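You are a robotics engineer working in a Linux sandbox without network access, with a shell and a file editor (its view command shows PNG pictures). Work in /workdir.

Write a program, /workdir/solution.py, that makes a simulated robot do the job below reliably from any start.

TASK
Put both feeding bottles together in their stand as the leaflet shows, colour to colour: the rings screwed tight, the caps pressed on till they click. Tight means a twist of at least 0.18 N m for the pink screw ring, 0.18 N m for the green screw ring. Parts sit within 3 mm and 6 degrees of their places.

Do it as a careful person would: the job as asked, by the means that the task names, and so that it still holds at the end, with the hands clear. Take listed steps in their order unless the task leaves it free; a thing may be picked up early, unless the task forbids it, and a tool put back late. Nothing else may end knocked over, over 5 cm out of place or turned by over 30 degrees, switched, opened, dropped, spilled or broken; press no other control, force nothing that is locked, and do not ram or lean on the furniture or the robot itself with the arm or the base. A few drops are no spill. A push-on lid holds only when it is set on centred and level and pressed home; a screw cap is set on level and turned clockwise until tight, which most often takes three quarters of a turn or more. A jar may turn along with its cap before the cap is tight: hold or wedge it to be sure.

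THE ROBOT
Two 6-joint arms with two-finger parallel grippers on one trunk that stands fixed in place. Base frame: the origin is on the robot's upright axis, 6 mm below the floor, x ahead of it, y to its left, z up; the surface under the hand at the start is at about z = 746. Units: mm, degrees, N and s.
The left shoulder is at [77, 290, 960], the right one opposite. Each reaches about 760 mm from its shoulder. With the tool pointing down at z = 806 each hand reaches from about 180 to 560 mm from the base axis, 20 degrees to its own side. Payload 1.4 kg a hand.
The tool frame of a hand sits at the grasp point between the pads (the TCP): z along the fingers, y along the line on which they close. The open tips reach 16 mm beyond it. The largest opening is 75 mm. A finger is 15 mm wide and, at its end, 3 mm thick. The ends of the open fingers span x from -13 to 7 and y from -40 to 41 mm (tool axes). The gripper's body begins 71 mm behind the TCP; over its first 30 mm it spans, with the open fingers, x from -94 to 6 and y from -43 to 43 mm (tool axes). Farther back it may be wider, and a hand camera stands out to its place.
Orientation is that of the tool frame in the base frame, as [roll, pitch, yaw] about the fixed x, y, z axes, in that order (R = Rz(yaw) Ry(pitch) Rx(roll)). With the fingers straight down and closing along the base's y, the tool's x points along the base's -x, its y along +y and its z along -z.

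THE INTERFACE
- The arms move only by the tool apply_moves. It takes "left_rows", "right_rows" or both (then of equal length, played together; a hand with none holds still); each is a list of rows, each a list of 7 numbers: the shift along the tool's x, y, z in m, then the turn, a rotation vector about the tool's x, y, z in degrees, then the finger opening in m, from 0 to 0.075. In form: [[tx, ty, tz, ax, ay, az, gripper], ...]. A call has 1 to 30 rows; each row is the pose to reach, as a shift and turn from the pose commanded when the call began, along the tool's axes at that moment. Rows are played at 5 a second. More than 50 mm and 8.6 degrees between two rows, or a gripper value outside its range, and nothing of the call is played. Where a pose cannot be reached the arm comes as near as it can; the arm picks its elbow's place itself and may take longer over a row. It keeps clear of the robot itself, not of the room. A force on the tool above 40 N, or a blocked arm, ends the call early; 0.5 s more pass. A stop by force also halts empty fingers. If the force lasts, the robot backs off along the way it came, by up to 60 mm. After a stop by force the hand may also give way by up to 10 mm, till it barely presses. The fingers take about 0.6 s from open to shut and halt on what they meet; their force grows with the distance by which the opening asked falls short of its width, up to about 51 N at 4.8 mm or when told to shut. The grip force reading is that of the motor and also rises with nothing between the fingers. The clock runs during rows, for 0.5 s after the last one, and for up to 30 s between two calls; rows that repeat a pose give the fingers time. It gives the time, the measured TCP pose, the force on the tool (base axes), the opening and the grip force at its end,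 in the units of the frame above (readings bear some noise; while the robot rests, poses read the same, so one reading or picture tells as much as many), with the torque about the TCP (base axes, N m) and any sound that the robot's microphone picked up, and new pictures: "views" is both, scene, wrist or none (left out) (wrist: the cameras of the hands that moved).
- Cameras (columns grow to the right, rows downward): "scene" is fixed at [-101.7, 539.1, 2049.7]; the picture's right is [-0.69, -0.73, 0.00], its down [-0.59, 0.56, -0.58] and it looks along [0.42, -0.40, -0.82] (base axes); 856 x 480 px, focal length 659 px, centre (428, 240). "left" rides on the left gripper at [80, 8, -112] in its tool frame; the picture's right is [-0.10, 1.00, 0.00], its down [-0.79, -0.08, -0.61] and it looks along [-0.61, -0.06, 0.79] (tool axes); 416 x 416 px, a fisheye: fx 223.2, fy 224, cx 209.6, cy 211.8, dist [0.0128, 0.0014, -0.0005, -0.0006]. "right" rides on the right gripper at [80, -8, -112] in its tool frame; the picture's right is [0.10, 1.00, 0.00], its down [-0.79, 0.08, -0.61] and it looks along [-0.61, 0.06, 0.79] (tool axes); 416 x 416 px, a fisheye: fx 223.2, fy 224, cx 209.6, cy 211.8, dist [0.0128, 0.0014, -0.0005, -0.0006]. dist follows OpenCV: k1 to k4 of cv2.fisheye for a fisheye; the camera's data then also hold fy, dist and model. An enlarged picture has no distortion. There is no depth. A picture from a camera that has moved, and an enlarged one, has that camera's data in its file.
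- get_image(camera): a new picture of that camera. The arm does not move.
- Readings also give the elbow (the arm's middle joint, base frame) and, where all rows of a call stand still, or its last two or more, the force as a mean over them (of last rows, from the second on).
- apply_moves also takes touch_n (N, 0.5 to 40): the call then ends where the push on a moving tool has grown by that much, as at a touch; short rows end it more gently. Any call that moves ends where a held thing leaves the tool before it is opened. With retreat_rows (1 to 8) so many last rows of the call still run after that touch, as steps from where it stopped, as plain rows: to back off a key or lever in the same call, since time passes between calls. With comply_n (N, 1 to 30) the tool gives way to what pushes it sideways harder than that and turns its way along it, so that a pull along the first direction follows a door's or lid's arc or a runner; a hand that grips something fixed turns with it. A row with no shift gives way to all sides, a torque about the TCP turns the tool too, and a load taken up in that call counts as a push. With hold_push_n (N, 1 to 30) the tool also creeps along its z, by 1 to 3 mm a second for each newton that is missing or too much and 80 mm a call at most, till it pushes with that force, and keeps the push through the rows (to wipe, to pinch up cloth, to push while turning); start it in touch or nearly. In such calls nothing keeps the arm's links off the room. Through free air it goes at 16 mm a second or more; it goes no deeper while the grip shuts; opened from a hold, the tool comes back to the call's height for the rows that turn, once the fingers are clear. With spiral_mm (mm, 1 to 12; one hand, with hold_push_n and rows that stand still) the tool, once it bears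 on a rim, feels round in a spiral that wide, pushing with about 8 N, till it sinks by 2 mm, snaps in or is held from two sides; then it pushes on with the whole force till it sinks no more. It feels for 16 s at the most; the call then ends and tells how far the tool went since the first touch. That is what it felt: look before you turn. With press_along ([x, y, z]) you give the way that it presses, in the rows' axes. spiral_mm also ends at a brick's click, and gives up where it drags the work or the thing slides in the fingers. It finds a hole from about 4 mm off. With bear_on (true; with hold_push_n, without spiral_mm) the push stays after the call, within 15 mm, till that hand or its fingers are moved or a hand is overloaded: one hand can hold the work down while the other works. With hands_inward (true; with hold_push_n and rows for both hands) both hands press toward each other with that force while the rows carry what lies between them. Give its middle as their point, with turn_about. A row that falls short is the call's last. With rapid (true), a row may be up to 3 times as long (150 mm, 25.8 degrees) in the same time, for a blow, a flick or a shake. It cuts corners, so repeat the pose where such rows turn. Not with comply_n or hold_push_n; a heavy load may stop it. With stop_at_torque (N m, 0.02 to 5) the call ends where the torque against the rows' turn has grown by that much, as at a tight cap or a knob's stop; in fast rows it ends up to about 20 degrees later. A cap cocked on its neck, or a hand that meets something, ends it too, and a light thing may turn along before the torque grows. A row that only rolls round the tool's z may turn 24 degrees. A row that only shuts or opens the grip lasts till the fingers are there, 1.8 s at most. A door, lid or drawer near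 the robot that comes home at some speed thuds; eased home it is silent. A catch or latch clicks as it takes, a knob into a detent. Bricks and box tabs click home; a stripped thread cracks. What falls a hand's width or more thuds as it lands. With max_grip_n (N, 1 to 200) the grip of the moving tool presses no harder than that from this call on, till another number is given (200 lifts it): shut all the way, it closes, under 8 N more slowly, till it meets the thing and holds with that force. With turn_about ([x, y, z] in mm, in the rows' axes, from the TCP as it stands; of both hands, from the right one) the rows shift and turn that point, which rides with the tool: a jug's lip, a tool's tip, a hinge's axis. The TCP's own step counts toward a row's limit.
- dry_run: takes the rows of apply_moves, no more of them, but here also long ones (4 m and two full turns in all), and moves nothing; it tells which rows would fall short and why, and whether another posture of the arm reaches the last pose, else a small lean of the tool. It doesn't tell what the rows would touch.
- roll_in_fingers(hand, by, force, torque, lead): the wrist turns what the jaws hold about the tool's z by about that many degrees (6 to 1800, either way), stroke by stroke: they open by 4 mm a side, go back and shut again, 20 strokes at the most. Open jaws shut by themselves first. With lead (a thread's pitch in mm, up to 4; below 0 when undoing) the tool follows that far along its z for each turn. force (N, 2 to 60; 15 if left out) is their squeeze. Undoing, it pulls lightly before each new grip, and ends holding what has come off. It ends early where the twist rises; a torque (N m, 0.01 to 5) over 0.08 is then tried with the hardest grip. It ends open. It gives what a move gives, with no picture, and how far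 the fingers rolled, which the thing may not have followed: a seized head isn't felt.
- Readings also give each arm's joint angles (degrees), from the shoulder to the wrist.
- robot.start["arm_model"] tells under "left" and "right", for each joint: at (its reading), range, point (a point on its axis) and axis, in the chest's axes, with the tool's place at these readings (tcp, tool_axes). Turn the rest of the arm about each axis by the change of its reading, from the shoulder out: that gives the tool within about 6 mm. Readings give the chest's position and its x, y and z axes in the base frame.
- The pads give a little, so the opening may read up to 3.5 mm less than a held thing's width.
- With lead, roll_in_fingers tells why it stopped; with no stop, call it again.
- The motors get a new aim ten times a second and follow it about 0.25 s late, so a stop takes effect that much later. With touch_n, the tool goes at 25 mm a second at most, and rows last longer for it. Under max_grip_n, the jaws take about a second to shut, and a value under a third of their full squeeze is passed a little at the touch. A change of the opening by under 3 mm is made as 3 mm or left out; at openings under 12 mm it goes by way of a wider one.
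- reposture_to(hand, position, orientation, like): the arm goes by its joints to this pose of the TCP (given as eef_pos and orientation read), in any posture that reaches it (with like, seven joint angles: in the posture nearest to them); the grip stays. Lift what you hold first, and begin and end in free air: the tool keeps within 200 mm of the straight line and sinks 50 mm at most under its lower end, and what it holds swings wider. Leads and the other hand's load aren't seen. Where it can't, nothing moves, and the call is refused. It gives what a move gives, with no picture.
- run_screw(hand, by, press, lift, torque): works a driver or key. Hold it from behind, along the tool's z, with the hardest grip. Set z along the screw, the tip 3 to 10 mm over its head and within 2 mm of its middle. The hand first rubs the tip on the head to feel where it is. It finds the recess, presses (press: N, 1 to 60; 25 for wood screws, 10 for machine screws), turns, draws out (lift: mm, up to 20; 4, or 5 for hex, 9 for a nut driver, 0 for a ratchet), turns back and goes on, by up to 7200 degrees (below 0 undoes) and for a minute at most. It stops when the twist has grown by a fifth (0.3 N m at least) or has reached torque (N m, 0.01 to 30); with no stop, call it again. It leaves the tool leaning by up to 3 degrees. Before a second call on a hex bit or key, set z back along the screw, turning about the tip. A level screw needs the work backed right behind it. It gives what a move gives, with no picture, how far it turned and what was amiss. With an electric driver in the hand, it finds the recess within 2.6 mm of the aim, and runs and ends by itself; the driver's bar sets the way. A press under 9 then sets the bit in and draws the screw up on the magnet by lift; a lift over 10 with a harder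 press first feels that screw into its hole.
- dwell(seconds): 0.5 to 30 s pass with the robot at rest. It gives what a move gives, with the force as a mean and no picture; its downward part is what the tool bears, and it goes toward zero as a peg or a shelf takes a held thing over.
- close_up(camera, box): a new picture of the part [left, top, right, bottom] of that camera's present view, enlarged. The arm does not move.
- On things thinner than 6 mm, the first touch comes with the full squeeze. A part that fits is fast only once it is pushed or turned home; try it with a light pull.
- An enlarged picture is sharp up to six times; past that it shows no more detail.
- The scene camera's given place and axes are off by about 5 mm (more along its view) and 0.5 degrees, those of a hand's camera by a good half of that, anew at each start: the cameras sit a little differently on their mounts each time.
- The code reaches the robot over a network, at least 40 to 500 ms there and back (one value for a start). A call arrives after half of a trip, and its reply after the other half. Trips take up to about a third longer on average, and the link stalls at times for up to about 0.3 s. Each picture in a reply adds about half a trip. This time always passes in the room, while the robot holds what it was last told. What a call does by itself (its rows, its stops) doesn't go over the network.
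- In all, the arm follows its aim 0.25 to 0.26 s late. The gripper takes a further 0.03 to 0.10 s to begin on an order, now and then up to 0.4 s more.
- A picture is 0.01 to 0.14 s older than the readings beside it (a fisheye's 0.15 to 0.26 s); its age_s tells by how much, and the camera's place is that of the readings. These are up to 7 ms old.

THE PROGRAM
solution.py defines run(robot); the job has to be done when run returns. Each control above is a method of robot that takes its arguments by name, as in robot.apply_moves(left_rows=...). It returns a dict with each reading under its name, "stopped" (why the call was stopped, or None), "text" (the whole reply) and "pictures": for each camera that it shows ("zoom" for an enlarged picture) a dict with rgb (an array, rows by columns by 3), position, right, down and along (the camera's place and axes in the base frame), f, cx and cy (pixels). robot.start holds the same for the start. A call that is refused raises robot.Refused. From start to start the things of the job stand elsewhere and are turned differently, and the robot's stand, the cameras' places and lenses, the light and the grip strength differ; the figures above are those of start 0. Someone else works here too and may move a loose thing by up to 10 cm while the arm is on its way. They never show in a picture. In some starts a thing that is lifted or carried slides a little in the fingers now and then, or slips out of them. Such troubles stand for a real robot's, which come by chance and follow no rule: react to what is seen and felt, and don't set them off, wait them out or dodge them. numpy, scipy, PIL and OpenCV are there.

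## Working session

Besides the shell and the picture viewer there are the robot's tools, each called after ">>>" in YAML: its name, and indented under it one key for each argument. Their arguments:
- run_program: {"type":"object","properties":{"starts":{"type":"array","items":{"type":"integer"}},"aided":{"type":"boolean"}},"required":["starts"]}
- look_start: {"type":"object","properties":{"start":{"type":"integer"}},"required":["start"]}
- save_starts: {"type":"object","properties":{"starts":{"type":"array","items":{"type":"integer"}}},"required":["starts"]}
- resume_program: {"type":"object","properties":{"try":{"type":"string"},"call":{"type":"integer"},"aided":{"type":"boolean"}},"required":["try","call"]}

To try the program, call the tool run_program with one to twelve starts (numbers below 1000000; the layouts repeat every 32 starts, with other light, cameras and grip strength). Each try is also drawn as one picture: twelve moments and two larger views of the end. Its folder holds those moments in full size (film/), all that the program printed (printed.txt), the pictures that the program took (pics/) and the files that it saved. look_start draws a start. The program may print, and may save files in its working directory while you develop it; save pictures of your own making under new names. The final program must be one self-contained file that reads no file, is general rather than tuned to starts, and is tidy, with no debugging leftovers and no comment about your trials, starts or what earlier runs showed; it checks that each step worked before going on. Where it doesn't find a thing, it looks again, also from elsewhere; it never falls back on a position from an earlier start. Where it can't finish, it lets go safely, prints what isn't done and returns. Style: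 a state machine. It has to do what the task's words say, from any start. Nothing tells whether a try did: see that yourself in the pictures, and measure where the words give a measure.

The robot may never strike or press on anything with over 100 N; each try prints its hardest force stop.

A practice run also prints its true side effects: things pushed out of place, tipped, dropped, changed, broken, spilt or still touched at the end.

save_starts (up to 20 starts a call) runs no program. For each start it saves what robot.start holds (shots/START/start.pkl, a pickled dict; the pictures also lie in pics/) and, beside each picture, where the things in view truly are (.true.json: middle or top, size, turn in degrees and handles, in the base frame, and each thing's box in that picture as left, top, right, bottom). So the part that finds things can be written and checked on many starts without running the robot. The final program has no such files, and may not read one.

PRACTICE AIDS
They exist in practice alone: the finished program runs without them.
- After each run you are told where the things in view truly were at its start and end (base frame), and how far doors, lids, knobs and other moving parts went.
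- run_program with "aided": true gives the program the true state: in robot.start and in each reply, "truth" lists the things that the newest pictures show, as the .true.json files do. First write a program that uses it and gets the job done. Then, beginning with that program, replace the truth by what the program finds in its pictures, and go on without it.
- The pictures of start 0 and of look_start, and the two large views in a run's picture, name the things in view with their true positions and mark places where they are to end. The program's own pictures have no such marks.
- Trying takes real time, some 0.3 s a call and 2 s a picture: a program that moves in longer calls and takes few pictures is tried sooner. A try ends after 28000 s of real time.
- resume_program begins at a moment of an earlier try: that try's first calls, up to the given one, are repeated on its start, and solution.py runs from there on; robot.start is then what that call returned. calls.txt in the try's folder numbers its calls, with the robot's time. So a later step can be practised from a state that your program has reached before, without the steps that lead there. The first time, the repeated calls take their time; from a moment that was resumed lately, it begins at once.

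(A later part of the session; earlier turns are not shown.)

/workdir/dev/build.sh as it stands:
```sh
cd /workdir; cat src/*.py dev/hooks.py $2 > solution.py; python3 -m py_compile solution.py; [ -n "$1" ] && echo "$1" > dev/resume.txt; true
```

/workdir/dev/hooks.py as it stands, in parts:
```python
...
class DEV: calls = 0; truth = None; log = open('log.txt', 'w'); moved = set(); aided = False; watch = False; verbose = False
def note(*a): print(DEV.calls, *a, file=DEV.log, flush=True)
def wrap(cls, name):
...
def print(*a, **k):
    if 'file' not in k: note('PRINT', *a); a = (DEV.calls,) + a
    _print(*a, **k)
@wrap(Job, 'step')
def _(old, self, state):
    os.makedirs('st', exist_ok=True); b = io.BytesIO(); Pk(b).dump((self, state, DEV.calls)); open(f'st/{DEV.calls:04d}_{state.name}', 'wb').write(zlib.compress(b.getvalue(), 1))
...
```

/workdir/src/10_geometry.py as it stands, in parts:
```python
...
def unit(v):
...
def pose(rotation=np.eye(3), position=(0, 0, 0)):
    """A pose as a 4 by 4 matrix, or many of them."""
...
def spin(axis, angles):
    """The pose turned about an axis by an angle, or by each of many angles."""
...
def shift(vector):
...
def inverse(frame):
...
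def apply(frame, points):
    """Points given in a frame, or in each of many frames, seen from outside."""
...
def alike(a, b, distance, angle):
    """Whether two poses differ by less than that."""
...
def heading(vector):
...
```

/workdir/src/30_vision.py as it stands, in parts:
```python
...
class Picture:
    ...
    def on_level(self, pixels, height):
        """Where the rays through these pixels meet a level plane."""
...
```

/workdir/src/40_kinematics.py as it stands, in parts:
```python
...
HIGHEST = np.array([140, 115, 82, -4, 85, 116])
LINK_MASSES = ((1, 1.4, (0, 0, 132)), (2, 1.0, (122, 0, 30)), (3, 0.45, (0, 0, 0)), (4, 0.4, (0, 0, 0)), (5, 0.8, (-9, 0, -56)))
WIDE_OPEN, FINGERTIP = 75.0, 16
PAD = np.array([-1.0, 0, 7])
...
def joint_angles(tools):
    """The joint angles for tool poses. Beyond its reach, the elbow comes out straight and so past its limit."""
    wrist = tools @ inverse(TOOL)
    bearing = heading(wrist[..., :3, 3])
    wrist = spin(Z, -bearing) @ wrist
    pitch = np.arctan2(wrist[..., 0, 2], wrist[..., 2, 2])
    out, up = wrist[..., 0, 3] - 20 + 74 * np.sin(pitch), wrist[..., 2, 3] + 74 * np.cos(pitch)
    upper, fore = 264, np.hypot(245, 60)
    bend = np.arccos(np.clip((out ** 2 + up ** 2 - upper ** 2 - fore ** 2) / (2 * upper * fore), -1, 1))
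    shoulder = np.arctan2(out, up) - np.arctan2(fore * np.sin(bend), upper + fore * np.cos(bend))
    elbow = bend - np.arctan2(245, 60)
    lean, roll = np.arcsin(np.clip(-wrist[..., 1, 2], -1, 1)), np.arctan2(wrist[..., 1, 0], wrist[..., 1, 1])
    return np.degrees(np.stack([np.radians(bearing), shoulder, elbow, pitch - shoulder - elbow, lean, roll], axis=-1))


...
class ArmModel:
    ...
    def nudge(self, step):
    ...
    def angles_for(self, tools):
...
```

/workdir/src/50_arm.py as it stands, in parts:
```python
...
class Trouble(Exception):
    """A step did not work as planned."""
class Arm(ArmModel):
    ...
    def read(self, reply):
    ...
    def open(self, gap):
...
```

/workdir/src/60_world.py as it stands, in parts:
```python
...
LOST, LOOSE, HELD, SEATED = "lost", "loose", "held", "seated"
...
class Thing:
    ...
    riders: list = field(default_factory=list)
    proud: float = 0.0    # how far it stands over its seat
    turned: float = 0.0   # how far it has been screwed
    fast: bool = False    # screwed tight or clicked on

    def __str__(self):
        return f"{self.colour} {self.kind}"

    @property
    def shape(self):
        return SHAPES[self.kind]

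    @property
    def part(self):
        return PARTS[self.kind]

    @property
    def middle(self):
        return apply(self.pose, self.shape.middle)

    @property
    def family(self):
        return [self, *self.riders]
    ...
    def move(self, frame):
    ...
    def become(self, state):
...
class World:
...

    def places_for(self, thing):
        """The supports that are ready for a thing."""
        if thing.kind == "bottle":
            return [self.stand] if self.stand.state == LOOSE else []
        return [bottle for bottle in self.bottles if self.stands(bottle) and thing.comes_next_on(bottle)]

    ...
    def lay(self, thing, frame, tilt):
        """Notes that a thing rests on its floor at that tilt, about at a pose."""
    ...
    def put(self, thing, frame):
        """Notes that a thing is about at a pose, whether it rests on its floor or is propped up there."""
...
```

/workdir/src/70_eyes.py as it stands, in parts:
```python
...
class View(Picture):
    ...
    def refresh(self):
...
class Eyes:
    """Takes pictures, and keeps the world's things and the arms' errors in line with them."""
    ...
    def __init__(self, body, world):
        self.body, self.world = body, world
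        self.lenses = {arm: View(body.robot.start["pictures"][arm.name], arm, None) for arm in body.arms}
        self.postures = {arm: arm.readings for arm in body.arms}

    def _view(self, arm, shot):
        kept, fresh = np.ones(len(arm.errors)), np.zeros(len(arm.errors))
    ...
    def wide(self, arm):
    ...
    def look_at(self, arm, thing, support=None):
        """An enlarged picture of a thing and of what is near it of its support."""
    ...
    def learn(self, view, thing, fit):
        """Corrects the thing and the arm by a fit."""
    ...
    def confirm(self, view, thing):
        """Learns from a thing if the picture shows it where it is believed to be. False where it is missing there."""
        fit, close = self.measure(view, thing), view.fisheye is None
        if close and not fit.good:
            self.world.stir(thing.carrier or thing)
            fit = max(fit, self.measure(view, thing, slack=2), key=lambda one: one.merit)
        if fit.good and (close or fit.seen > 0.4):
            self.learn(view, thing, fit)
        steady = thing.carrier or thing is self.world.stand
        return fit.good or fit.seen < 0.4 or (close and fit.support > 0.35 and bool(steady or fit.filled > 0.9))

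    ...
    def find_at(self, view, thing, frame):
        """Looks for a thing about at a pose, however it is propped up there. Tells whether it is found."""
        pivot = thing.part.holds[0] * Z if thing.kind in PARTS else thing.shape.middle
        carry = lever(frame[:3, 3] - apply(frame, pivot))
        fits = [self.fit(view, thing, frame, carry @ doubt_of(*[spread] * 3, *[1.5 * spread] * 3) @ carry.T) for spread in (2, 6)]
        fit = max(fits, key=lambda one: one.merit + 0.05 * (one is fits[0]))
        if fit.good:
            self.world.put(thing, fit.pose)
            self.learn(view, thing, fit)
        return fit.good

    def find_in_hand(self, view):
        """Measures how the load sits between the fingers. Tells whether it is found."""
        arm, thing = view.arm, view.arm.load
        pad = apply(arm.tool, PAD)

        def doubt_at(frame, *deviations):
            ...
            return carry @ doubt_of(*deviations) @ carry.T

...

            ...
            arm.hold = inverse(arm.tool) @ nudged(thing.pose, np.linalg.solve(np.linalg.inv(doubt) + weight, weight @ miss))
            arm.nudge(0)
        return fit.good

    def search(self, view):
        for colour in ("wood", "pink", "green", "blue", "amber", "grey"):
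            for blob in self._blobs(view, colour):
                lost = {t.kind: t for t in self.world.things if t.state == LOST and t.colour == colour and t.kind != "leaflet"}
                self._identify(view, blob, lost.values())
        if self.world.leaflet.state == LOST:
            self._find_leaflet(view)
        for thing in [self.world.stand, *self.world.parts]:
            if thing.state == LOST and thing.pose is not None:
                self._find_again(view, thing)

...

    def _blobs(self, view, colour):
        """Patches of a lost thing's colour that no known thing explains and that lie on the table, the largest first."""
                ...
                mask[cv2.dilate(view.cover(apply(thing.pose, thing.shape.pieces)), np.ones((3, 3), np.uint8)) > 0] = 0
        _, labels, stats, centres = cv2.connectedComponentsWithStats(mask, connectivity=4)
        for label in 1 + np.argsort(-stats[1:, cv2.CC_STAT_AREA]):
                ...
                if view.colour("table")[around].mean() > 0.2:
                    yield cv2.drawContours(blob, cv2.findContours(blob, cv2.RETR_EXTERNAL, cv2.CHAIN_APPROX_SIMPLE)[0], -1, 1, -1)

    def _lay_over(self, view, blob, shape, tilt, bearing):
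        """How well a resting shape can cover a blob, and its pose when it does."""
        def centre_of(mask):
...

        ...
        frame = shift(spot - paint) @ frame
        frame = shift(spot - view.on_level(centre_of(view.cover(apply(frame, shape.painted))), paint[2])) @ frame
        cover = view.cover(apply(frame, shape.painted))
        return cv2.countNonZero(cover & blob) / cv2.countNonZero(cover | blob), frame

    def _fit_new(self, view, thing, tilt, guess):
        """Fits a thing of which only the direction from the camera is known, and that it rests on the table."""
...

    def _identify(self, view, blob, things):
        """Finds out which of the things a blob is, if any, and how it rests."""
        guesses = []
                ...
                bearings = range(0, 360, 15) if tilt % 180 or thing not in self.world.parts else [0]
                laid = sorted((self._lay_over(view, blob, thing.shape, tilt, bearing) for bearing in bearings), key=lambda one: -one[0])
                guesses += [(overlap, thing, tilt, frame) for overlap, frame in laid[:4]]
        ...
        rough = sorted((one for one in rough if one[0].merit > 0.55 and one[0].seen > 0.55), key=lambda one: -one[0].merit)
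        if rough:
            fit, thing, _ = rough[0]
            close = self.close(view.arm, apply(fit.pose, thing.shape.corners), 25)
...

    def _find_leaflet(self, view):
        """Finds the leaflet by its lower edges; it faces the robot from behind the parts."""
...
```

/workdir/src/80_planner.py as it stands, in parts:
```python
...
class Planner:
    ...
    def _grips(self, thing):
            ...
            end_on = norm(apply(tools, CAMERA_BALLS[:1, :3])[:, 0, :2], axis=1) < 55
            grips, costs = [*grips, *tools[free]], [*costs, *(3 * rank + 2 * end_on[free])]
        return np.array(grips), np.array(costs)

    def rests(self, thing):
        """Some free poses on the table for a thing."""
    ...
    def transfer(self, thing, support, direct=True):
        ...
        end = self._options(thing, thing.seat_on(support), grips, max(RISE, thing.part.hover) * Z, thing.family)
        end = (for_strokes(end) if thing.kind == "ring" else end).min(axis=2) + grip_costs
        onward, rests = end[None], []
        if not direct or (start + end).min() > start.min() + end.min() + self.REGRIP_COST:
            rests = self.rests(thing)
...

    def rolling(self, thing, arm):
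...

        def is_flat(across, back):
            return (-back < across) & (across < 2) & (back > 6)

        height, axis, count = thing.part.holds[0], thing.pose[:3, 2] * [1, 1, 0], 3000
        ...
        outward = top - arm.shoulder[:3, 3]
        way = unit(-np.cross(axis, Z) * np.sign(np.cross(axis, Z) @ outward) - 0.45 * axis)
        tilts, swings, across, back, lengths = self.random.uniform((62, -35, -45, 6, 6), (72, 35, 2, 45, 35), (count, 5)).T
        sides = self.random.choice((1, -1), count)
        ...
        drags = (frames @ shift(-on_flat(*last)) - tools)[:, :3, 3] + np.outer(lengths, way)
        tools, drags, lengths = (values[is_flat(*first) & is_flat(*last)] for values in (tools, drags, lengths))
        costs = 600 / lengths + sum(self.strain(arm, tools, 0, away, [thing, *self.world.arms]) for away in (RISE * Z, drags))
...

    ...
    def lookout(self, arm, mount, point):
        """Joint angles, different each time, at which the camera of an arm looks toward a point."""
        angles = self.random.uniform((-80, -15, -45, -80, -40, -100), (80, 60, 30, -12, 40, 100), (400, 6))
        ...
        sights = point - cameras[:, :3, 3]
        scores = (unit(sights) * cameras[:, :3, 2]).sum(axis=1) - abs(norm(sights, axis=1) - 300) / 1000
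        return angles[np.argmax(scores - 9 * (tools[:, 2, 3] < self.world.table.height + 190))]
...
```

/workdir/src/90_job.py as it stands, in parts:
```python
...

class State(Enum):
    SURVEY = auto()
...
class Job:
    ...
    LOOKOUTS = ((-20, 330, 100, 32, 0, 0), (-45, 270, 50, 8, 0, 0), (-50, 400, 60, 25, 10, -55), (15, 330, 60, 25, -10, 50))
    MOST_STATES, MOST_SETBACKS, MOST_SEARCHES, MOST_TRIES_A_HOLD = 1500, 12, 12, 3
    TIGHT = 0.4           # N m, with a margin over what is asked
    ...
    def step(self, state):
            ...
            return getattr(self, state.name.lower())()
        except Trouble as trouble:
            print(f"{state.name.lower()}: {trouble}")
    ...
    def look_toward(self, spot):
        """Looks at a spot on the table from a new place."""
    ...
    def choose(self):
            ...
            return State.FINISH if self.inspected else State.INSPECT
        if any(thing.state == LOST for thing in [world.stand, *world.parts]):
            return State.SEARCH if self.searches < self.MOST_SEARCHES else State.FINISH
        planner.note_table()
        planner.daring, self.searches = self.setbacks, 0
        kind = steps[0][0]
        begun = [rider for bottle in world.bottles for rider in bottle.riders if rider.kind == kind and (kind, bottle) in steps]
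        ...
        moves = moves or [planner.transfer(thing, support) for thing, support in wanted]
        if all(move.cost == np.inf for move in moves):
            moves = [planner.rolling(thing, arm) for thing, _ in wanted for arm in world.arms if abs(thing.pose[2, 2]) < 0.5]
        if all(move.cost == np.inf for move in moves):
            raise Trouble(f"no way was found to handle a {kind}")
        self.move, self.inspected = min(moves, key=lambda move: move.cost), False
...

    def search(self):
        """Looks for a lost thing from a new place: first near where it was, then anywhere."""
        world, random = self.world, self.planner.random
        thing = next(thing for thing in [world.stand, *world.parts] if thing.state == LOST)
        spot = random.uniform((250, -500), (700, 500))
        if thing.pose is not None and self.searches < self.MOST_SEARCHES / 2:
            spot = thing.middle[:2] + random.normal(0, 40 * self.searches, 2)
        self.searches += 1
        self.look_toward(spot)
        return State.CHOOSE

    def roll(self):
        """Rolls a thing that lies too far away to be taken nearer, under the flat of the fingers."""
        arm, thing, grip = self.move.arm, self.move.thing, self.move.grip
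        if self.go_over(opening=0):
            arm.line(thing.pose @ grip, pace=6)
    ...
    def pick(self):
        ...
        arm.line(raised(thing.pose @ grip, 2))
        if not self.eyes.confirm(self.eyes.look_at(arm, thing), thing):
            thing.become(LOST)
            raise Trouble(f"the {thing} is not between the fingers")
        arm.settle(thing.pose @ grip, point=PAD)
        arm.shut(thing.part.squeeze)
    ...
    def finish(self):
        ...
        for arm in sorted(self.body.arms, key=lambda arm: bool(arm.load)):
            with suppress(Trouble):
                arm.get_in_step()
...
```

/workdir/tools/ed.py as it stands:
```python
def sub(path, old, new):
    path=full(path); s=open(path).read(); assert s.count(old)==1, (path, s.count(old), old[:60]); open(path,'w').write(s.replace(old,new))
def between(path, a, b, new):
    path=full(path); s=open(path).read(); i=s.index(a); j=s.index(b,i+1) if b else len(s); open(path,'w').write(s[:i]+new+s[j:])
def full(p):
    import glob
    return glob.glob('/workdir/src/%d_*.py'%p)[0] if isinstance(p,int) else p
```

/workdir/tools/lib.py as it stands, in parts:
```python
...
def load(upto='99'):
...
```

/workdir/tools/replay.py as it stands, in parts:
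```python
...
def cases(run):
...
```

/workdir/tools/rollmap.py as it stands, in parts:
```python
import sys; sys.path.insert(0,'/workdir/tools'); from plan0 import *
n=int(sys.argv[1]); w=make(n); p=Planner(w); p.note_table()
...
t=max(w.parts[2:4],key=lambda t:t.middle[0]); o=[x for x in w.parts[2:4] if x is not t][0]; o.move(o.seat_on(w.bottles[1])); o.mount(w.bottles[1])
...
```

```bash
cd /workdir && cp -r src /tmp/src_032 && cat > /tmp/e1.py <<'EOF'
import sys; sys.path.insert(0,'/workdir/tools')
from ed import *
sub(40,'"""The joint angles for tool poses. Beyond its reach, the elbow comes out straight and so past its limit."""',
 '"""The joint angles for tool poses. Toward a pose beyond its reach, the arm is stretched as far as it may."""')
sub(40,"(2 * upper * fore), -1, 1))","(2 * upper * fore), -1, np.cos(np.radians(LEAST_BEND))))")
sub(40,"LINK_MASSES =","LEAST_BEND = 9.2\nLINK_MASSES =")
sub(30,'''    @property
    def merit''','''    @property
    def likely(self):
        """Whether the thing seems to be there, even if its pose is not sure."""
        return self.support + self.filled / 5 > 0.55 and self.seen > 0.15

    @property
    def merit''')
sub(70,'''        return fit.good or fit.seen < 0.4 or (close and fit.support > 0.35 and bool(steady or fit.filled > 0.9))''',
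'''        return fit.good or fit.seen < 0.4 or (close and (fit.likely or bool(steady and fit.support > 0.35)))''')
sub(70,'''        if fit.good:
            self.world.put(thing, fit.pose)
            self.learn(view, thing, fit)
        return fit.good
''','''        if fit.good or (fit.likely and alike(fit.pose, frame, 6, 5)):
            self.world.put(thing, fit.pose)
            self.learn(view, thing, fit)
            return True
        return False
''')
sub(70,'''            arm.nudge(0)
        return fit.good
''','''            arm.nudge(0)
        return fit.good or (fit.likely and alike(fit.pose, thing.pose, 8, 8))
''')
sub(80,"3 * rank + 2 * end_on[free]","3 * rank + 8 * end_on[free]")
sub(80,'''.min(axis=2) + grip_costs
        onward,''','''.min(axis=2) + grip_costs
        end[:, apply(grips, PAD[None])[:, 0, 2] < thing.part.guide] = np.inf
        onward,''')
sub(90,'''        if not self.eyes.confirm(self.eyes.look_at(arm, thing), thing):
            thing.become(LOST)
            raise Trouble(f"the {thing} is not between the fingers")
''','''        self.eyes.confirm(self.eyes.look_at(arm, thing), thing)
''')
# identification
between(70,'''        if rough:
            fit, thing, _ = rough[0]''','''    def _find_leaflet''','''        if not rough:
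            return False
        close = self.close(view.arm, apply(rough[0][0].pose, rough[0][1].shape.corners), 25)
        guesses = [(thing, tilt, fit.pose) for fit, thing, tilt in rough]
        guesses += [(thing, 0, shift(np.r_[frame[:2, 3], self.world.table.height])) for thing, tilt, frame in guesses if tilt == 180]
        fit, thing, tilt = max(((self._fit_new(close, thing, tilt, frame), thing, tilt) for thing, tilt, frame in guesses),
                               key=lambda one: one[0].merit + 0.04 * (one[2] == 0))
        if fit.support < (0.8 if tilt == 180 else 0.72) or fit.seen < 0.55:
            return False
        self.world.lay(thing, fit.pose, tilt)
        self.learn(close, thing, fit)
        view.refresh()
        return True

''')
between(70,'''    def search(self, view):''','''        if self.world.leaflet.state == LOST:''','''    def search(self, view):
        """Looks in a picture for the things that are lost. What has their colour but can't be made out is a clue."""
        for colour in ("wood", "pink", "green", "blue", "amber", "grey"):
            free = self._free(view)
            for blob, spot in self._blobs(view, colour, free):
                lost = {t.kind: t for t in self.world.things if t.state == LOST and t.colour == colour and t.kind != "leaflet"}
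                if not self._identify(view, blob, free, lost.values()):
                    self.clues[colour] = spot
''')
between(70,'''    def _blobs(self, view, colour):''','''        _, labels, stats''','''    def _free(self, view):
        """A mask of the pixels that no known thing covers."""
        covered = np.zeros(view.rgb.shape[:2], np.uint8)
        for thing in self.world.things:
            if thing.state != LOST and thing is not self.world.leaflet:
                covered |= view.cover(apply(thing.pose, thing.shape.pieces))
        return 1 - cv2.dilate(covered, np.ones((3, 3), np.uint8))

    def _blobs(self, view, colour, free):
        """Free patches of a lost thing's colour that lie on the table, with their spots there, the largest first."""
        world = self.world
        if not any(thing.state == LOST and thing.colour == colour for thing in world.things):
            return
        share = view.colour("wood") / 2 + view.colour("amber") if colour in ("wood", "amber") else view.colour(colour)
        mask = np.uint8(share > 0.5) & free
''')
sub(70,"-1, 1, -1)\n","-1, 1, -1), spot\n")
sub(70,"def _lay_over(self, view, blob, shape, tilt, bearing):","def _lay_over(self, view, blob, free, shape, tilt, bearing):")
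sub(70,'''        frame = shift(spot - view.on_level(centre_of(view.cover(apply(frame, shape.painted))), paint[2])) @ frame
        cover = view.cover(apply(frame, shape.painted))
''','''        frame = shift(spot - view.on_level(centre_of(view.cover(apply(frame, shape.painted))), paint[2])) @ frame
        cover = view.cover(apply(frame, shape.painted)) & (free | blob)
''')
sub(70,"def _identify(self, view, blob, things):","def _identify(self, view, blob, free, things):")
sub(70,'"""Finds out which of the things a blob is, if any, and how it rests."""','"""Finds out which of the things a blob is, and how it rests. Tells whether it is one of them."""')
sub(70,"self._lay_over(view, blob, thing.shape","self._lay_over(view, blob, free, thing.shape")
sub(70,'''        self.postures = {arm: arm.readings for arm in body.arms}
''','''        self.postures = {arm: arm.readings for arm in body.arms}
        self.clues = {}
''')
sub(80,'''at which the camera of an arm looks toward a point."""''','''at which the camera of an arm sees a point beyond the fingers."""''')
sub(80,"(unit(sights) * cameras[:, :3, 2]).sum(axis=1)","(unit(sights) * (cameras @ spin(X, 20))[:, :3, 2]).sum(axis=1)")
between(90,'''    def search(self):''','''    def roll(self):''','''    def search(self):
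        """Looks for a lost thing from a new place: where there is a clue, farther and farther round where it was, or anywhere."""
        lost, random = self.world.lost(), self.planner.random
        spot = random.uniform((250, -500), (700, 500))
        if self.searches % 3 < 2 and lost[0].colour in self.eyes.clues:
            spot = self.eyes.clues.pop(lost[0].colour)[:2]
        elif self.searches < self.MOST_SEARCHES / 2 and lost[0].pose is not None:
            spot = lost[0].middle[:2] + random.normal(0, 20 * self.searches, 2)
        self.searches += 1
        self.look_toward(spot)
        if len(self.world.lost()) < len(lost):
            self.searches = 0
        return State.CHOOSE

''')
sub(90,"1500, 12, 12, 3","1500, 12, 24, 3")
sub(90,"if any(thing.state == LOST for thing in [world.stand, *world.parts]):","if world.lost():")
sub(90,'''        planner.daring, self.searches = self.setbacks, 0
''','''        planner.daring = self.setbacks
        self.eyes.clues.clear()
''')
sub(90,'''        if all(move.cost == np.inf for move in moves):
            raise Trouble''','''        if all(move.cost == np.inf for move in moves):
            for thing, _ in wanted:
                thing.become(LOST)
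            raise Trouble''')
sub(60,'''    def places_for(self, thing):''','''    def lost(self):
        """The things of the job whose place is not known."""
        return [thing for thing in [self.stand, *self.parts] if thing.state == LOST]

    def places_for(self, thing):''')
EOF
python3 /tmp/e1.py && grep -n "def alike" -A6 src/10*.py && python3 -c "
import numpy as np
exec(open('/workdir/src/10_geometry.py').read())
print(spin(X,20)[:3,2])"; export OMP_NUM_THREADS=1 OPENBLAS_NUM_THREADS=1; cat tools/plan0.py; (python3 tools/rollmap.py 0 > /tmp/r0.txt &  python3 tools/rollmap.py 2 >/tmp/r2.txt; wait); cat /tmp/r0.txt /tmp/r2.txt
```

```text
82:def alike(a, b, distance, angle):
83-    """Whether two poses differ by less than that."""
84-    step = step_between(a, b)
85-    return norm(step[:3]) < distance and norm(step[3:]) < angle
86-
87-
88-def lever(offset):
[ 0.         -0.34202014  0.93969262]
import sys,pickle,time;sys.path.insert(0,'/workdir/tools');import lib;S=lib.load();from sol import *
np.set_printoptions(suppress=True,precision=0,linewidth=200)
LAY=pickle.load(open('/workdir/shots/layouts.pkl','rb'))
class FA(ArmModel):
    SWEEP=Arm.SWEEP;gap=75;take=Arm.take
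    def goto(s,q): s.readings=s.readings_for(q);s.torques=weight_torques(s.readings);s.nudge(0)
    def park(s): s.goto(joint_angles(spin(Z,45*s.side)@shift((270,0,50))@spin(Y,170)))
def make(n):
    arms=[FA('left'),FA('right')];w=World(arms);w.table.height=LAY[n][0]['foot_top_z'][0]
    for a in arms: a.park()
    for t in LAY[n]:
        th=next(x for x in w.things if x.state==LOST and t['name'].endswith(x.kind) and (x.colour not in ('pink','green') or x.colour in t['name']))
        tilt=82.3 if th.kind=='tube' else 0;b=t.get('head',t['yaw']+(90 if th.kind=='leaflet' else 0))
        w.lay(th,shift(t['centre'])@resting(th.shape,tilt,b),tilt)
    return w
def alpha(m): 
    g=m.grip;return np.degrees(np.arctan2(-g[2,0],-g[2,2]))
def main(n):
    w=make(n);p=Planner(w);p.note_table();t0=time.time();out=[]
    for _ in range(5):
        ms=p.rescue()
        if not ms: break
        m=ms[0];out.append(f'RESCUE {m.thing.kind} {alpha(m):.0f}:{m.cost:.0f}');m.thing.move(m.rest)
    for kind in PARTS:
        todo=[t for t in w.parts if t.kind==kind];free=list(w.parts[:2])
        for _ in range(8):
            if not todo: break
            ms=[p.transfer(t,s) for t in todo for s in ([w.stand] if kind=='bottle' else [b for b in free if t.part.colour or b.colour==t.colour])]
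            m=min(ms,key=lambda m:m.cost)
            if m.cost==np.inf:
                t=todo.pop(0);out.append(f'**{kind} FAIL {t.middle}**');s=w.stand if kind=='bottle' else [b for b in free if t.part.colour or b.colour==t.colour][0]
            else:
                t,s=m.thing,m.support;out.append(f'{kind[:2]}{m.arm.name[0].upper()}{alpha(m):.0f}{"" if s else ">"}:{m.cost:.0f}')
                if not s: t.move(m.rest);continue
                todo.remove(t)
            t.move(t.seat_on(s))
            if kind!='bottle': t.mount(s);free.remove(s)
            if kind=='ring':
                m=p.regrip(t,True);a=m.arm;a.goto(a.angles_for(t.pose@m.grip));a.opening=48;a.take(t);k=len(p.stroke(a,t.pose,1));a.load=None;t.mount(s)
                a.park();m=p.regrip(t,False);a=m.arm;a.goto(a.angles_for(t.pose@m.grip));P=s.pose;a.take(s);t1=time.time()
                a.goto(a.angles_for(raised(a.tool,60)))
                try:
                    fr,g=p.meeting(a);r1=p.route(a,a.angles_for(fr@inverse(a.hold)));a.goto(r1[-1]);o=w.other(a);r2=p.route(o,o.angles_for(fr@g@shift(-60*Z)))
                    out.append(f'[{k} {alpha(m):.0f} {fr[:3,3]} t{angle_between(fr[:3,2],Z):.0f} {len(p.stroke(a,fr,1))} {len(r1)}{len(r2)} {time.time()-t1:.0f}s]')
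                except Trouble as e: out.append('**'+str(e))
                a.load=None;s.become(LOOSE);s.move(P);a.park();a.opening=75
    print(n,' '.join(out),'%.0fs'%(time.time()-t0),flush=True)
if __name__=='__main__':
    for n in map(int,sys.argv[1:]): main(n)
0 0 [796. 297. 758.] -108 take inf h101 roll 40 42 room 116
0 10 [782. 303. 758.] -118 take inf h101 roll 59 25 room 94
0 20 [770. 311. 758.] -128 take inf h101 roll 70 28 room 75
0 30 [759. 321. 758.] -138 take inf h101 roll 41 40 room 57
0 40 [750. 333. 758.] -148 take 25 h101 roll 35 65 room 42
2 0 [740. 268. 756.] 115 take inf h101 roll 22 68 room 169
2 10 [727. 261. 756.] 125 take 18 h101 roll 24 63 room 164
2 20 [716. 251. 756.] 135 take 13 h101 roll 24 69 room 154
2 30 [706. 240. 756.] 145 take 12 h101 roll 23 68 room 133
2 40 [699. 227. 756.] 155 take 12 h101 roll 23 64 room 110
```

```bash
cd /workdir && ls runs | grep -E "^03[12]"; grep -h PRINT runs/031_start0/log.txt | cut -c1-150; echo; grep -h PRINT runs/031_start2/log.txt | cut -c1-150; echo; grep -nE "ROLL|PRINT|FOUND blue|saw . blue" runs/032_start2/log.txt | cut -c1-150 | tail -40; ls runs/032_start2/st | grep -B1 ROLL
```

```text
031_start0
031_start2
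032_start0
032_start11
032_start13
032_start14
032_start16
032_start17
032_start18
032_start19
032_start2
032_start21
032_start24
032_start25
32 PRINT tube [794.7 297.9 756.2] -107 inf
32 PRINT roll 61.66765099234408 [-29.8 -11.7  -0. ] [-12.2  95.5 -65.8 -95.6  31.3 -77. ]
46 PRINT tube [770.  296.7 758.4] -83 inf
46 PRINT roll 78.07726902373648 [-18.6  -7.2  -0. ] [ -13.2   90.1  -54.4 -101.4   32.   -76.7]
58 PRINT tube [761.  294.8 758.4] -84 inf
58 PRINT roll 104.31432848263047 [-12.6  -6.1  -0. ] [-14.7  90.3 -55.3 -98.8  37.7 -73.4]
70 PRINT tube [738.4 293.3 758.3] -93 inf
70 PRINT roll inf [-11.6   7.9  -0. ] [   0.7   67.9  -14.  -110.4  -30.4 -108.2]

32 PRINT tube [738.4 266.9 756.1] 116 inf
32 PRINT roll 27.33923590941181 [-75.5  26.6  -0. ] [   6.5   79.3  -32.6 -109.8  -23.5   79. ]
44 PRINT tube [667.5 273.  757.1] 69 27.460594507015188
44 PRINT tube [462.5 324.1 757.5] -148 4.328997634773564

32:11    FOUND blue tube 82.3
33:11    saw l blue tube 0.98 1.00 s1 [457.2 325.6 755.5] err [-6.8  1.6 -0.5] tilt 82/82
36:12    FOUND blue tube 82.3
37:12    saw l blue tube 0.98 1.00 s0 [734.9 281.6 755.5] err [-5.1 13.6 -1.5] tilt 82/82
131:80    saw l blue tube 0.92 1.00 s1 [464.5 323.2 756.9] err [ 0.5 -0.8  0.9] tilt 82/82
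153:98    saw l blue tube 0.92 1.00 s0 [480.3  78.1 836.3] err [-1.7  0.1  0.3] tilt 1/0
156:98 ROLL
166:108    FOUND blue tube 82.3
167:108    saw l blue tube 0.98 1.00 s1 [738.6 257.7 756.6] err [-0.4 -0.3  0.6] tilt 82/82
169:108 ROLL
179:118    FOUND blue tube 82.3
180:118    saw l blue tube 0.97 1.00 s0 [744.8 258.4 756.5] err [-0.2 -1.6 -0.5] tilt 82/82
182:118 ROLL
193:127    FOUND blue tube 82.3
194:127    saw l blue tube 0.99 1.00 s0 [739.9 251.1 756.5] err [-1.1 -0.9  0.5] tilt 82/82
196:127 ROLL
206:135    FOUND blue tube 82.3
207:135    saw l blue tube 0.96 1.00 s1 [734.2 246.7 756.8] err [-1.8 -0.3  0.8] tilt 82/82
209:135 ROLL
218:144    FOUND blue tube 82.3
219:144    saw l blue tube 0.92 0.47 s1 [723.7 233.8 756.1] err [ 0.7 -0.2 -0.9] tilt 82/82
222:144 PRINT choose: no way was found to handle a tube
225:146 PRINT choose: no way was found to handle a tube
228:146 PRINT choose: no way was found to handle a tube
231:146 PRINT choose: no way was found to handle a tube
234:146 PRINT choose: no way was found to handle a tube
237:146 PRINT choose: no way was found to handle a tube
240:146 PRINT choose: no way was found to handle a tube
242:150 PRINT Not done: the tube step of the green bottle, the teat step of the pink bottle, the teat step of the green bottle, the ring step of the p
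0098_CHOOSE
0098_ROLL
--
0108_CHOOSE
0108_ROLL
--
0118_CHOOSE
0118_ROLL
--
0127_CHOOSE
0127_ROLL
--
0135_CHOOSE
0135_ROLL
```

```bash
cd /workdir && sed -n 156,222p runs/032_start2/log.txt | cut -c1-170 | grep -E "line|ROLL"; cat > /tmp/h.py <<'EOF'
import pickle,numpy as np
f=open('/workdir/runs/032_start2/cases.pkl','rb');last={}
while True:
    try: c=pickle.load(f)
    except EOFError: break
    if c['i'] in (5,6) and c['fit'][1]>.9 and c['fit'][0][0,3]>650: last[c['n']]=c['fit'][0]
for n,P in last.items(): print(n,'tip',P[:2,3].round(),'head',(P@[0,0,101,1])[:2].round(),np.degrees(np.arctan2(P[1,2],P[0,2])).round())
EOF
python3 /tmp/h.py; tail -22 runs/032_start2/log.txt | cut -c1-190; ls runs/032_start2/v | grep -E "^01[0-4].*jpg" | tr '\n' ' '
```

```text
98 ROLL
102    line [ 2.2  1.1  5.5  0.1 -1.1 -0. ] F [-10.8  -1.4   5. ] 0.0
103    line [ 2.3 -0.1  5.1  0.2 -1.3 -0.2] F [11.4  2.3 -6.2] 0.0
104    line [ 1.1 -1.   2.4  0.1 -0.5 -0.3] F [11.7  2.2 -4.1] 0.0
108 ROLL
113    line [ 3.6  0.9  6.5  0.4 -1.3 -0. ] F [-14.9  -3.1   5.3] 0.0
114    line [ 4.3  6.1  6.7  0.  -1.5  0.2] F [13.7  2.8 -6.4] 0.0
115    line [ 1.1  0.4  1.4  0.1 -0.4  0. ] F [12.   2.3 -5.3] 0.0
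118 ROLL
122    line [ 2.3  1.   5.3  0.1 -0.8 -0.1] F [-10.6  -1.3   5.6] 0.0
123    line [ 3.3  1.1  5.4  0.2 -1.5 -0.3] F [11.   1.7 -5.9] 0.0
124    line [ 0.7  0.8  2.6  0.1 -0.4 -0.1] F [10.8  2.8 -4.8] 0.0
127 ROLL
130    line [ 1.6 -0.7  5.8 -0.1 -1.  -0.5] F [-12.5  -3.1   5.3] 0.0
131    line [ 3.5  5.5  6.7  0.  -1.4  0.1] F [12.7  3.7 -6.1] 0.0
132    line [ 1.5 -0.8  0.9  0.1 -0.4 -0.1] F [11.7  2.3 -4. ] 0.0
135 ROLL
138    line [ 3.1  1.5  5.3  0.2 -0.7 -0. ] F [-14.4  -2.2   5.9] 0.0
139    line [ 3.   4.8  5.8 -0.  -1.6 -0.1] F [12.7  3.1 -5.8] 0.0
140    line [ 1.7 -1.4  2.7  0.  -0.6 -0.3] F [11.8  2.8 -4.5] 0.0
4 tip [763. 233.] head [716. 321.] 118.0
12 tip [760. 233.] head [713. 321.] 118.0
17 tip [762. 219.] head [718. 308.] 116.0
21 tip [761. 216.] head [717. 306.] 116.0
29 tip [762. 217.] head [719. 308.] 115.0
42 tip [763. 217.] head [720. 307.] 116.0
87 tip [763. 217.] head [721. 307.] 115.0
101 tip [763. 218.] head [720. 308.] 115.0
107 tip [763. 209.] head [719. 298.] 116.0
108 tip [763. 209.] head [718. 299.] 117.0
111 tip [764. 209.] head [718. 298.] 117.0
117 tip [767. 207.] head [729. 299.] 113.0
118 tip [765. 207.] head [727. 299.] 113.0
120 tip [767. 209.] head [728. 301.] 113.0
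126 tip [764. 201.] head [721. 291.] 116.0
127 tip [763. 201.] head [719. 291.] 116.0
129 tip [764. 202.] head [720. 292.] 116.0
134 tip [760. 198.] head [715. 287.] 117.0
135 tip [759. 198.] head [713. 287.] 117.0
137 tip [761. 198.] head [715. 287.] 117.0
142 tip [759. 189.] head [705. 274.] 122.0
144 tip [757. 188.] head [702. 273.] 123.0
146 RECOVER
146 CHOOSE
146 PRINT choose: no way was found to handle a tube
146 FINISH
150 PRINT Not done: the tube step of the green bottle, the teat step of the pink bottle, the teat step of the green bottle, the ring step of the pink bottle, the ring step of the green bottl
150 left [ 0.14 -0.16  0.04 -0.99 -1.75 -1.96  0.    0.05  0.05  0.44  0.93  0.   -0.07  2.35 -2.07  0.15  0.11 -0.04 -0.54  0.67  0.18  0.15 -0.69  0.  ]
150 right [ 0.19 -0.22 -0.49  0.74 -1.24  2.59  0.    0.04  0.13  0.54  1.01  0.    3.68 -1.07 -3.42  0.09 -0.13 -0.01 -0.65 -0.65  0.19 -0.16 -0.79  0.  ]
150 table 744.1
150   grey leaflet loose [ 783.7 -141.3  876.6] 
150   wood stand loose [531.3  84.2 762.1] err [-1.7  0.2  0.1] tilt 0/0
150   grey block loose [609.2 222.7 762. ] 
150   pink bottle loose [480.1  78.  815. ] err [-1.9 -0.  -0. ] tilt 0/0
150   green bottle loose [583.3  89.1 815. ] err [-1.7  0.1  0. ] tilt 0/0
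150   blue tube loose [723.7 233.8 756.1] err [ 0.7 -0.2 -0.9] tilt 82/82
150   blue tube seated [480.1  78.  836.4] err [-1.9 -0.   0.4] tilt 0/0
150   amber teat loose [ 560.3 -138.9  764. ] err [-2.7 -0.9  0. ] tilt 0/0
150   amber teat loose [465.4 217.3 764. ] err [-1.6  0.3  0. ] tilt 0/0
150   pink ring loose [378.7 -29.5 755.9] err [-2.3  0.5 -0.1] tilt 0/0
150   green ring loose [ 320.4 -385.4  755.9] err [-3.6  0.6 -0.1] tilt 0/0
150   pink cap loose [475.3 -96.  768.8] err [-2.7  0.  -0.2] tilt 0/0
150   green cap loose [ 488.7 -274.4  769. ] err [-3.3 -0.4  0. ] tilt 0/0
150 cpu 21.947707246
0101.jpg 0107.jpg 0108.jpg 0111.jpg 0117.jpg 0118.jpg 0120.jpg 0126.jpg 0127.jpg 0129.jpg 0134.jpg 0135.jpg 0137.jpg 0142.jpg 0143.jpg 0144.jpg 
```

```bash
cd /workdir && cat > /tmp/e2.py <<'EOF'
import sys; sys.path.insert(0,'/workdir/tools')
from ed import *
sub(80,'''        def is_flat(across, back):
            return (-back < across) & (across < 2) & (back > 6)
''','''        def is_flat(across, back, margin):
            return (margin - back < across) & (across < 4 - margin) & (back > 4 + margin)
''')
sub(80,"- 0.45 * axis)","- 0.2 * axis)")
sub(80,"(62, -35, -45, 6, 6), (72, 35, 2, 45, 35)","(62, -45, -45, 4, 6), (74, 45, 4, 45, 35)")
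sub(80,"is_flat(*first) & is_flat(*last)","is_flat(*first, 0) & is_flat(*last, 6)")
EOF
python3 /tmp/e2.py; cat > dev/x_roll2.py <<'EOF'
Eyes.clues = {}
@wrap(Job, 'choose')
def _(old, self):
    r = old(self)
    for t in self.world.parts[2:4]:
        if t.state == LOOSE: print('tube tip', t.pose[:2, 3], 'head', apply(t.pose, 101 * Z)[:2], round(heading(t.pose[:3, 2])))
    if r == State.ROLL: m = self.move; print('roll', round(m.cost), m.drag, m.arm.angles_for(m.thing.pose @ m.grip), apply(inverse(m.grip), 101 * Z))
    return State.DONE if r == State.PICK and self.move.thing.middle[0] > 640 and self.move.thing.kind == 'tube' else r
@wrap(Arm, 'line')
def _(old, self, *a, **k):
    old(self, *a, **k)
    if DEV.state == State.ROLL: DEV.job.eyes.wide(self)
EOF
bash dev/build.sh '032_start2/st/0098_CHOOSE' dev/x_roll2.py; grep -n "" runs/032_start2/calls.txt | sed -n 97,101p | cut -c1-100
```

```text
97:97 167.1 s apply_moves
98:98 167.4 s close_up
99:99 175.2 s apply_moves
100:100 179.0 s apply_moves
101:101 179.2 s get_image
```

>>> resume_program:
  try: "032_start2"
  call: 98
  aided: true

```text
start 2: the program ran to its end; ended at 194 s after 12 calls; force stops 0; side effects: none; picture: runs/033_start2/film.png
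truly, at the start (base frame, mm): beech bottle stand middle [533.0, 84.0, 762.0], turned 7.0 degrees; pink feeding bottle middle [290.0, -87.0, 807.0], turned -93.0 degrees; blue vent tube middle [464.0, 324.0, 756.0], turned -56.0 degrees; amber teat middle [563.0, -138.0, 764.0], turned -97.0 degrees; green feeding bottle middle [627.0, -66.0, 807.0], turned 18.0 degrees; blue vent tube middle [740.0, 268.0, 757.0], turned -157.0 degrees; amber teat middle [467.0, 217.0, 764.0], turned -91.0 degrees; pink screw ring middle [381.0, -30.0, 756.0], turned 95.0 degrees; pink teat cap middle [478.0, -96.0, 769.0], turned 175.0 degrees; green screw ring middle [324.0, -386.0, 756.0], turned 86.0 degrees; green teat cap middle [492.0, -274.0, 769.0], turned 73.0 degrees
truly, at the end (base frame, mm): beech bottle stand middle [533.0, 84.0, 762.0], turned 7.0 degrees; pink feeding bottle middle [482.0, 78.0, 815.0], turned -47.0 degrees; blue vent tube middle [482.0, 78.0, 836.0], turned 136.0 degrees; amber teat middle [563.0, -138.0, 764.0], turned -97.0 degrees; green feeding bottle middle [585.0, 89.0, 815.0], turned -36.0 degrees; blue vent tube middle [728.0, 261.0, 756.0], turned 179.0 degrees; amber teat middle [467.0, 217.0, 764.0], turned -91.0 degrees; pink screw ring middle [381.0, -30.0, 756.0], turned 95.0 degrees; pink teat cap middle [478.0, -96.0, 769.0], turned 175.0 degrees; green screw ring middle [324.0, -386.0, 756.0], turned 86.0 degrees; green teat cap middle [492.0, -274.0, 769.0], turned 73.0 degrees; white draining block middle [610.0, 223.0, 762.0], turned -102.0 degrees
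98 tube tip [763.7 216.5] head [720.5 306.7] 116
98 roll 38 [-39.8 -30.9   2.2] [   9.2   83.3  -41.1 -104.5  -27.2   77. ] [  3.   22.1 -19.4]
110 tube tip [757.8 213.7] head [703.5 297.6] 123
```

```bash
cd /workdir && cat > /tmp/e3.py <<'EOF'
import sys; sys.path.insert(0,'/workdir/tools')
from ed import *
sub(90,"        except Trouble as trouble:","        except MISHAPS as trouble:")
s=open(full(90)).read().replace("suppress(Trouble)","suppress(*MISHAPS)"); open(full(90),'w').write(s)
sub(90,'''class State(Enum):''','''# A picture or posture so odd that the reckoning fails counts as trouble, too.
MISHAPS = (Trouble, ArithmeticError, LookupError, ValueError, cv2.error)


class State(Enum):''')
sub('/workdir/dev/hooks.py','''    if 'file' not in k: note('PRINT', *a); a = (DEV.calls,) + a
''','''    if 'file' not in k:
        note('PRINT', *a); a = (DEV.calls,) + a
        if sys.exc_info()[0] not in (None, Trouble): import traceback; note(traceback.format_exc()); a += ('CRASH',)
''')
EOF
python3 /tmp/e3.py; bash dev/build.sh
```

```text
(no output)
```

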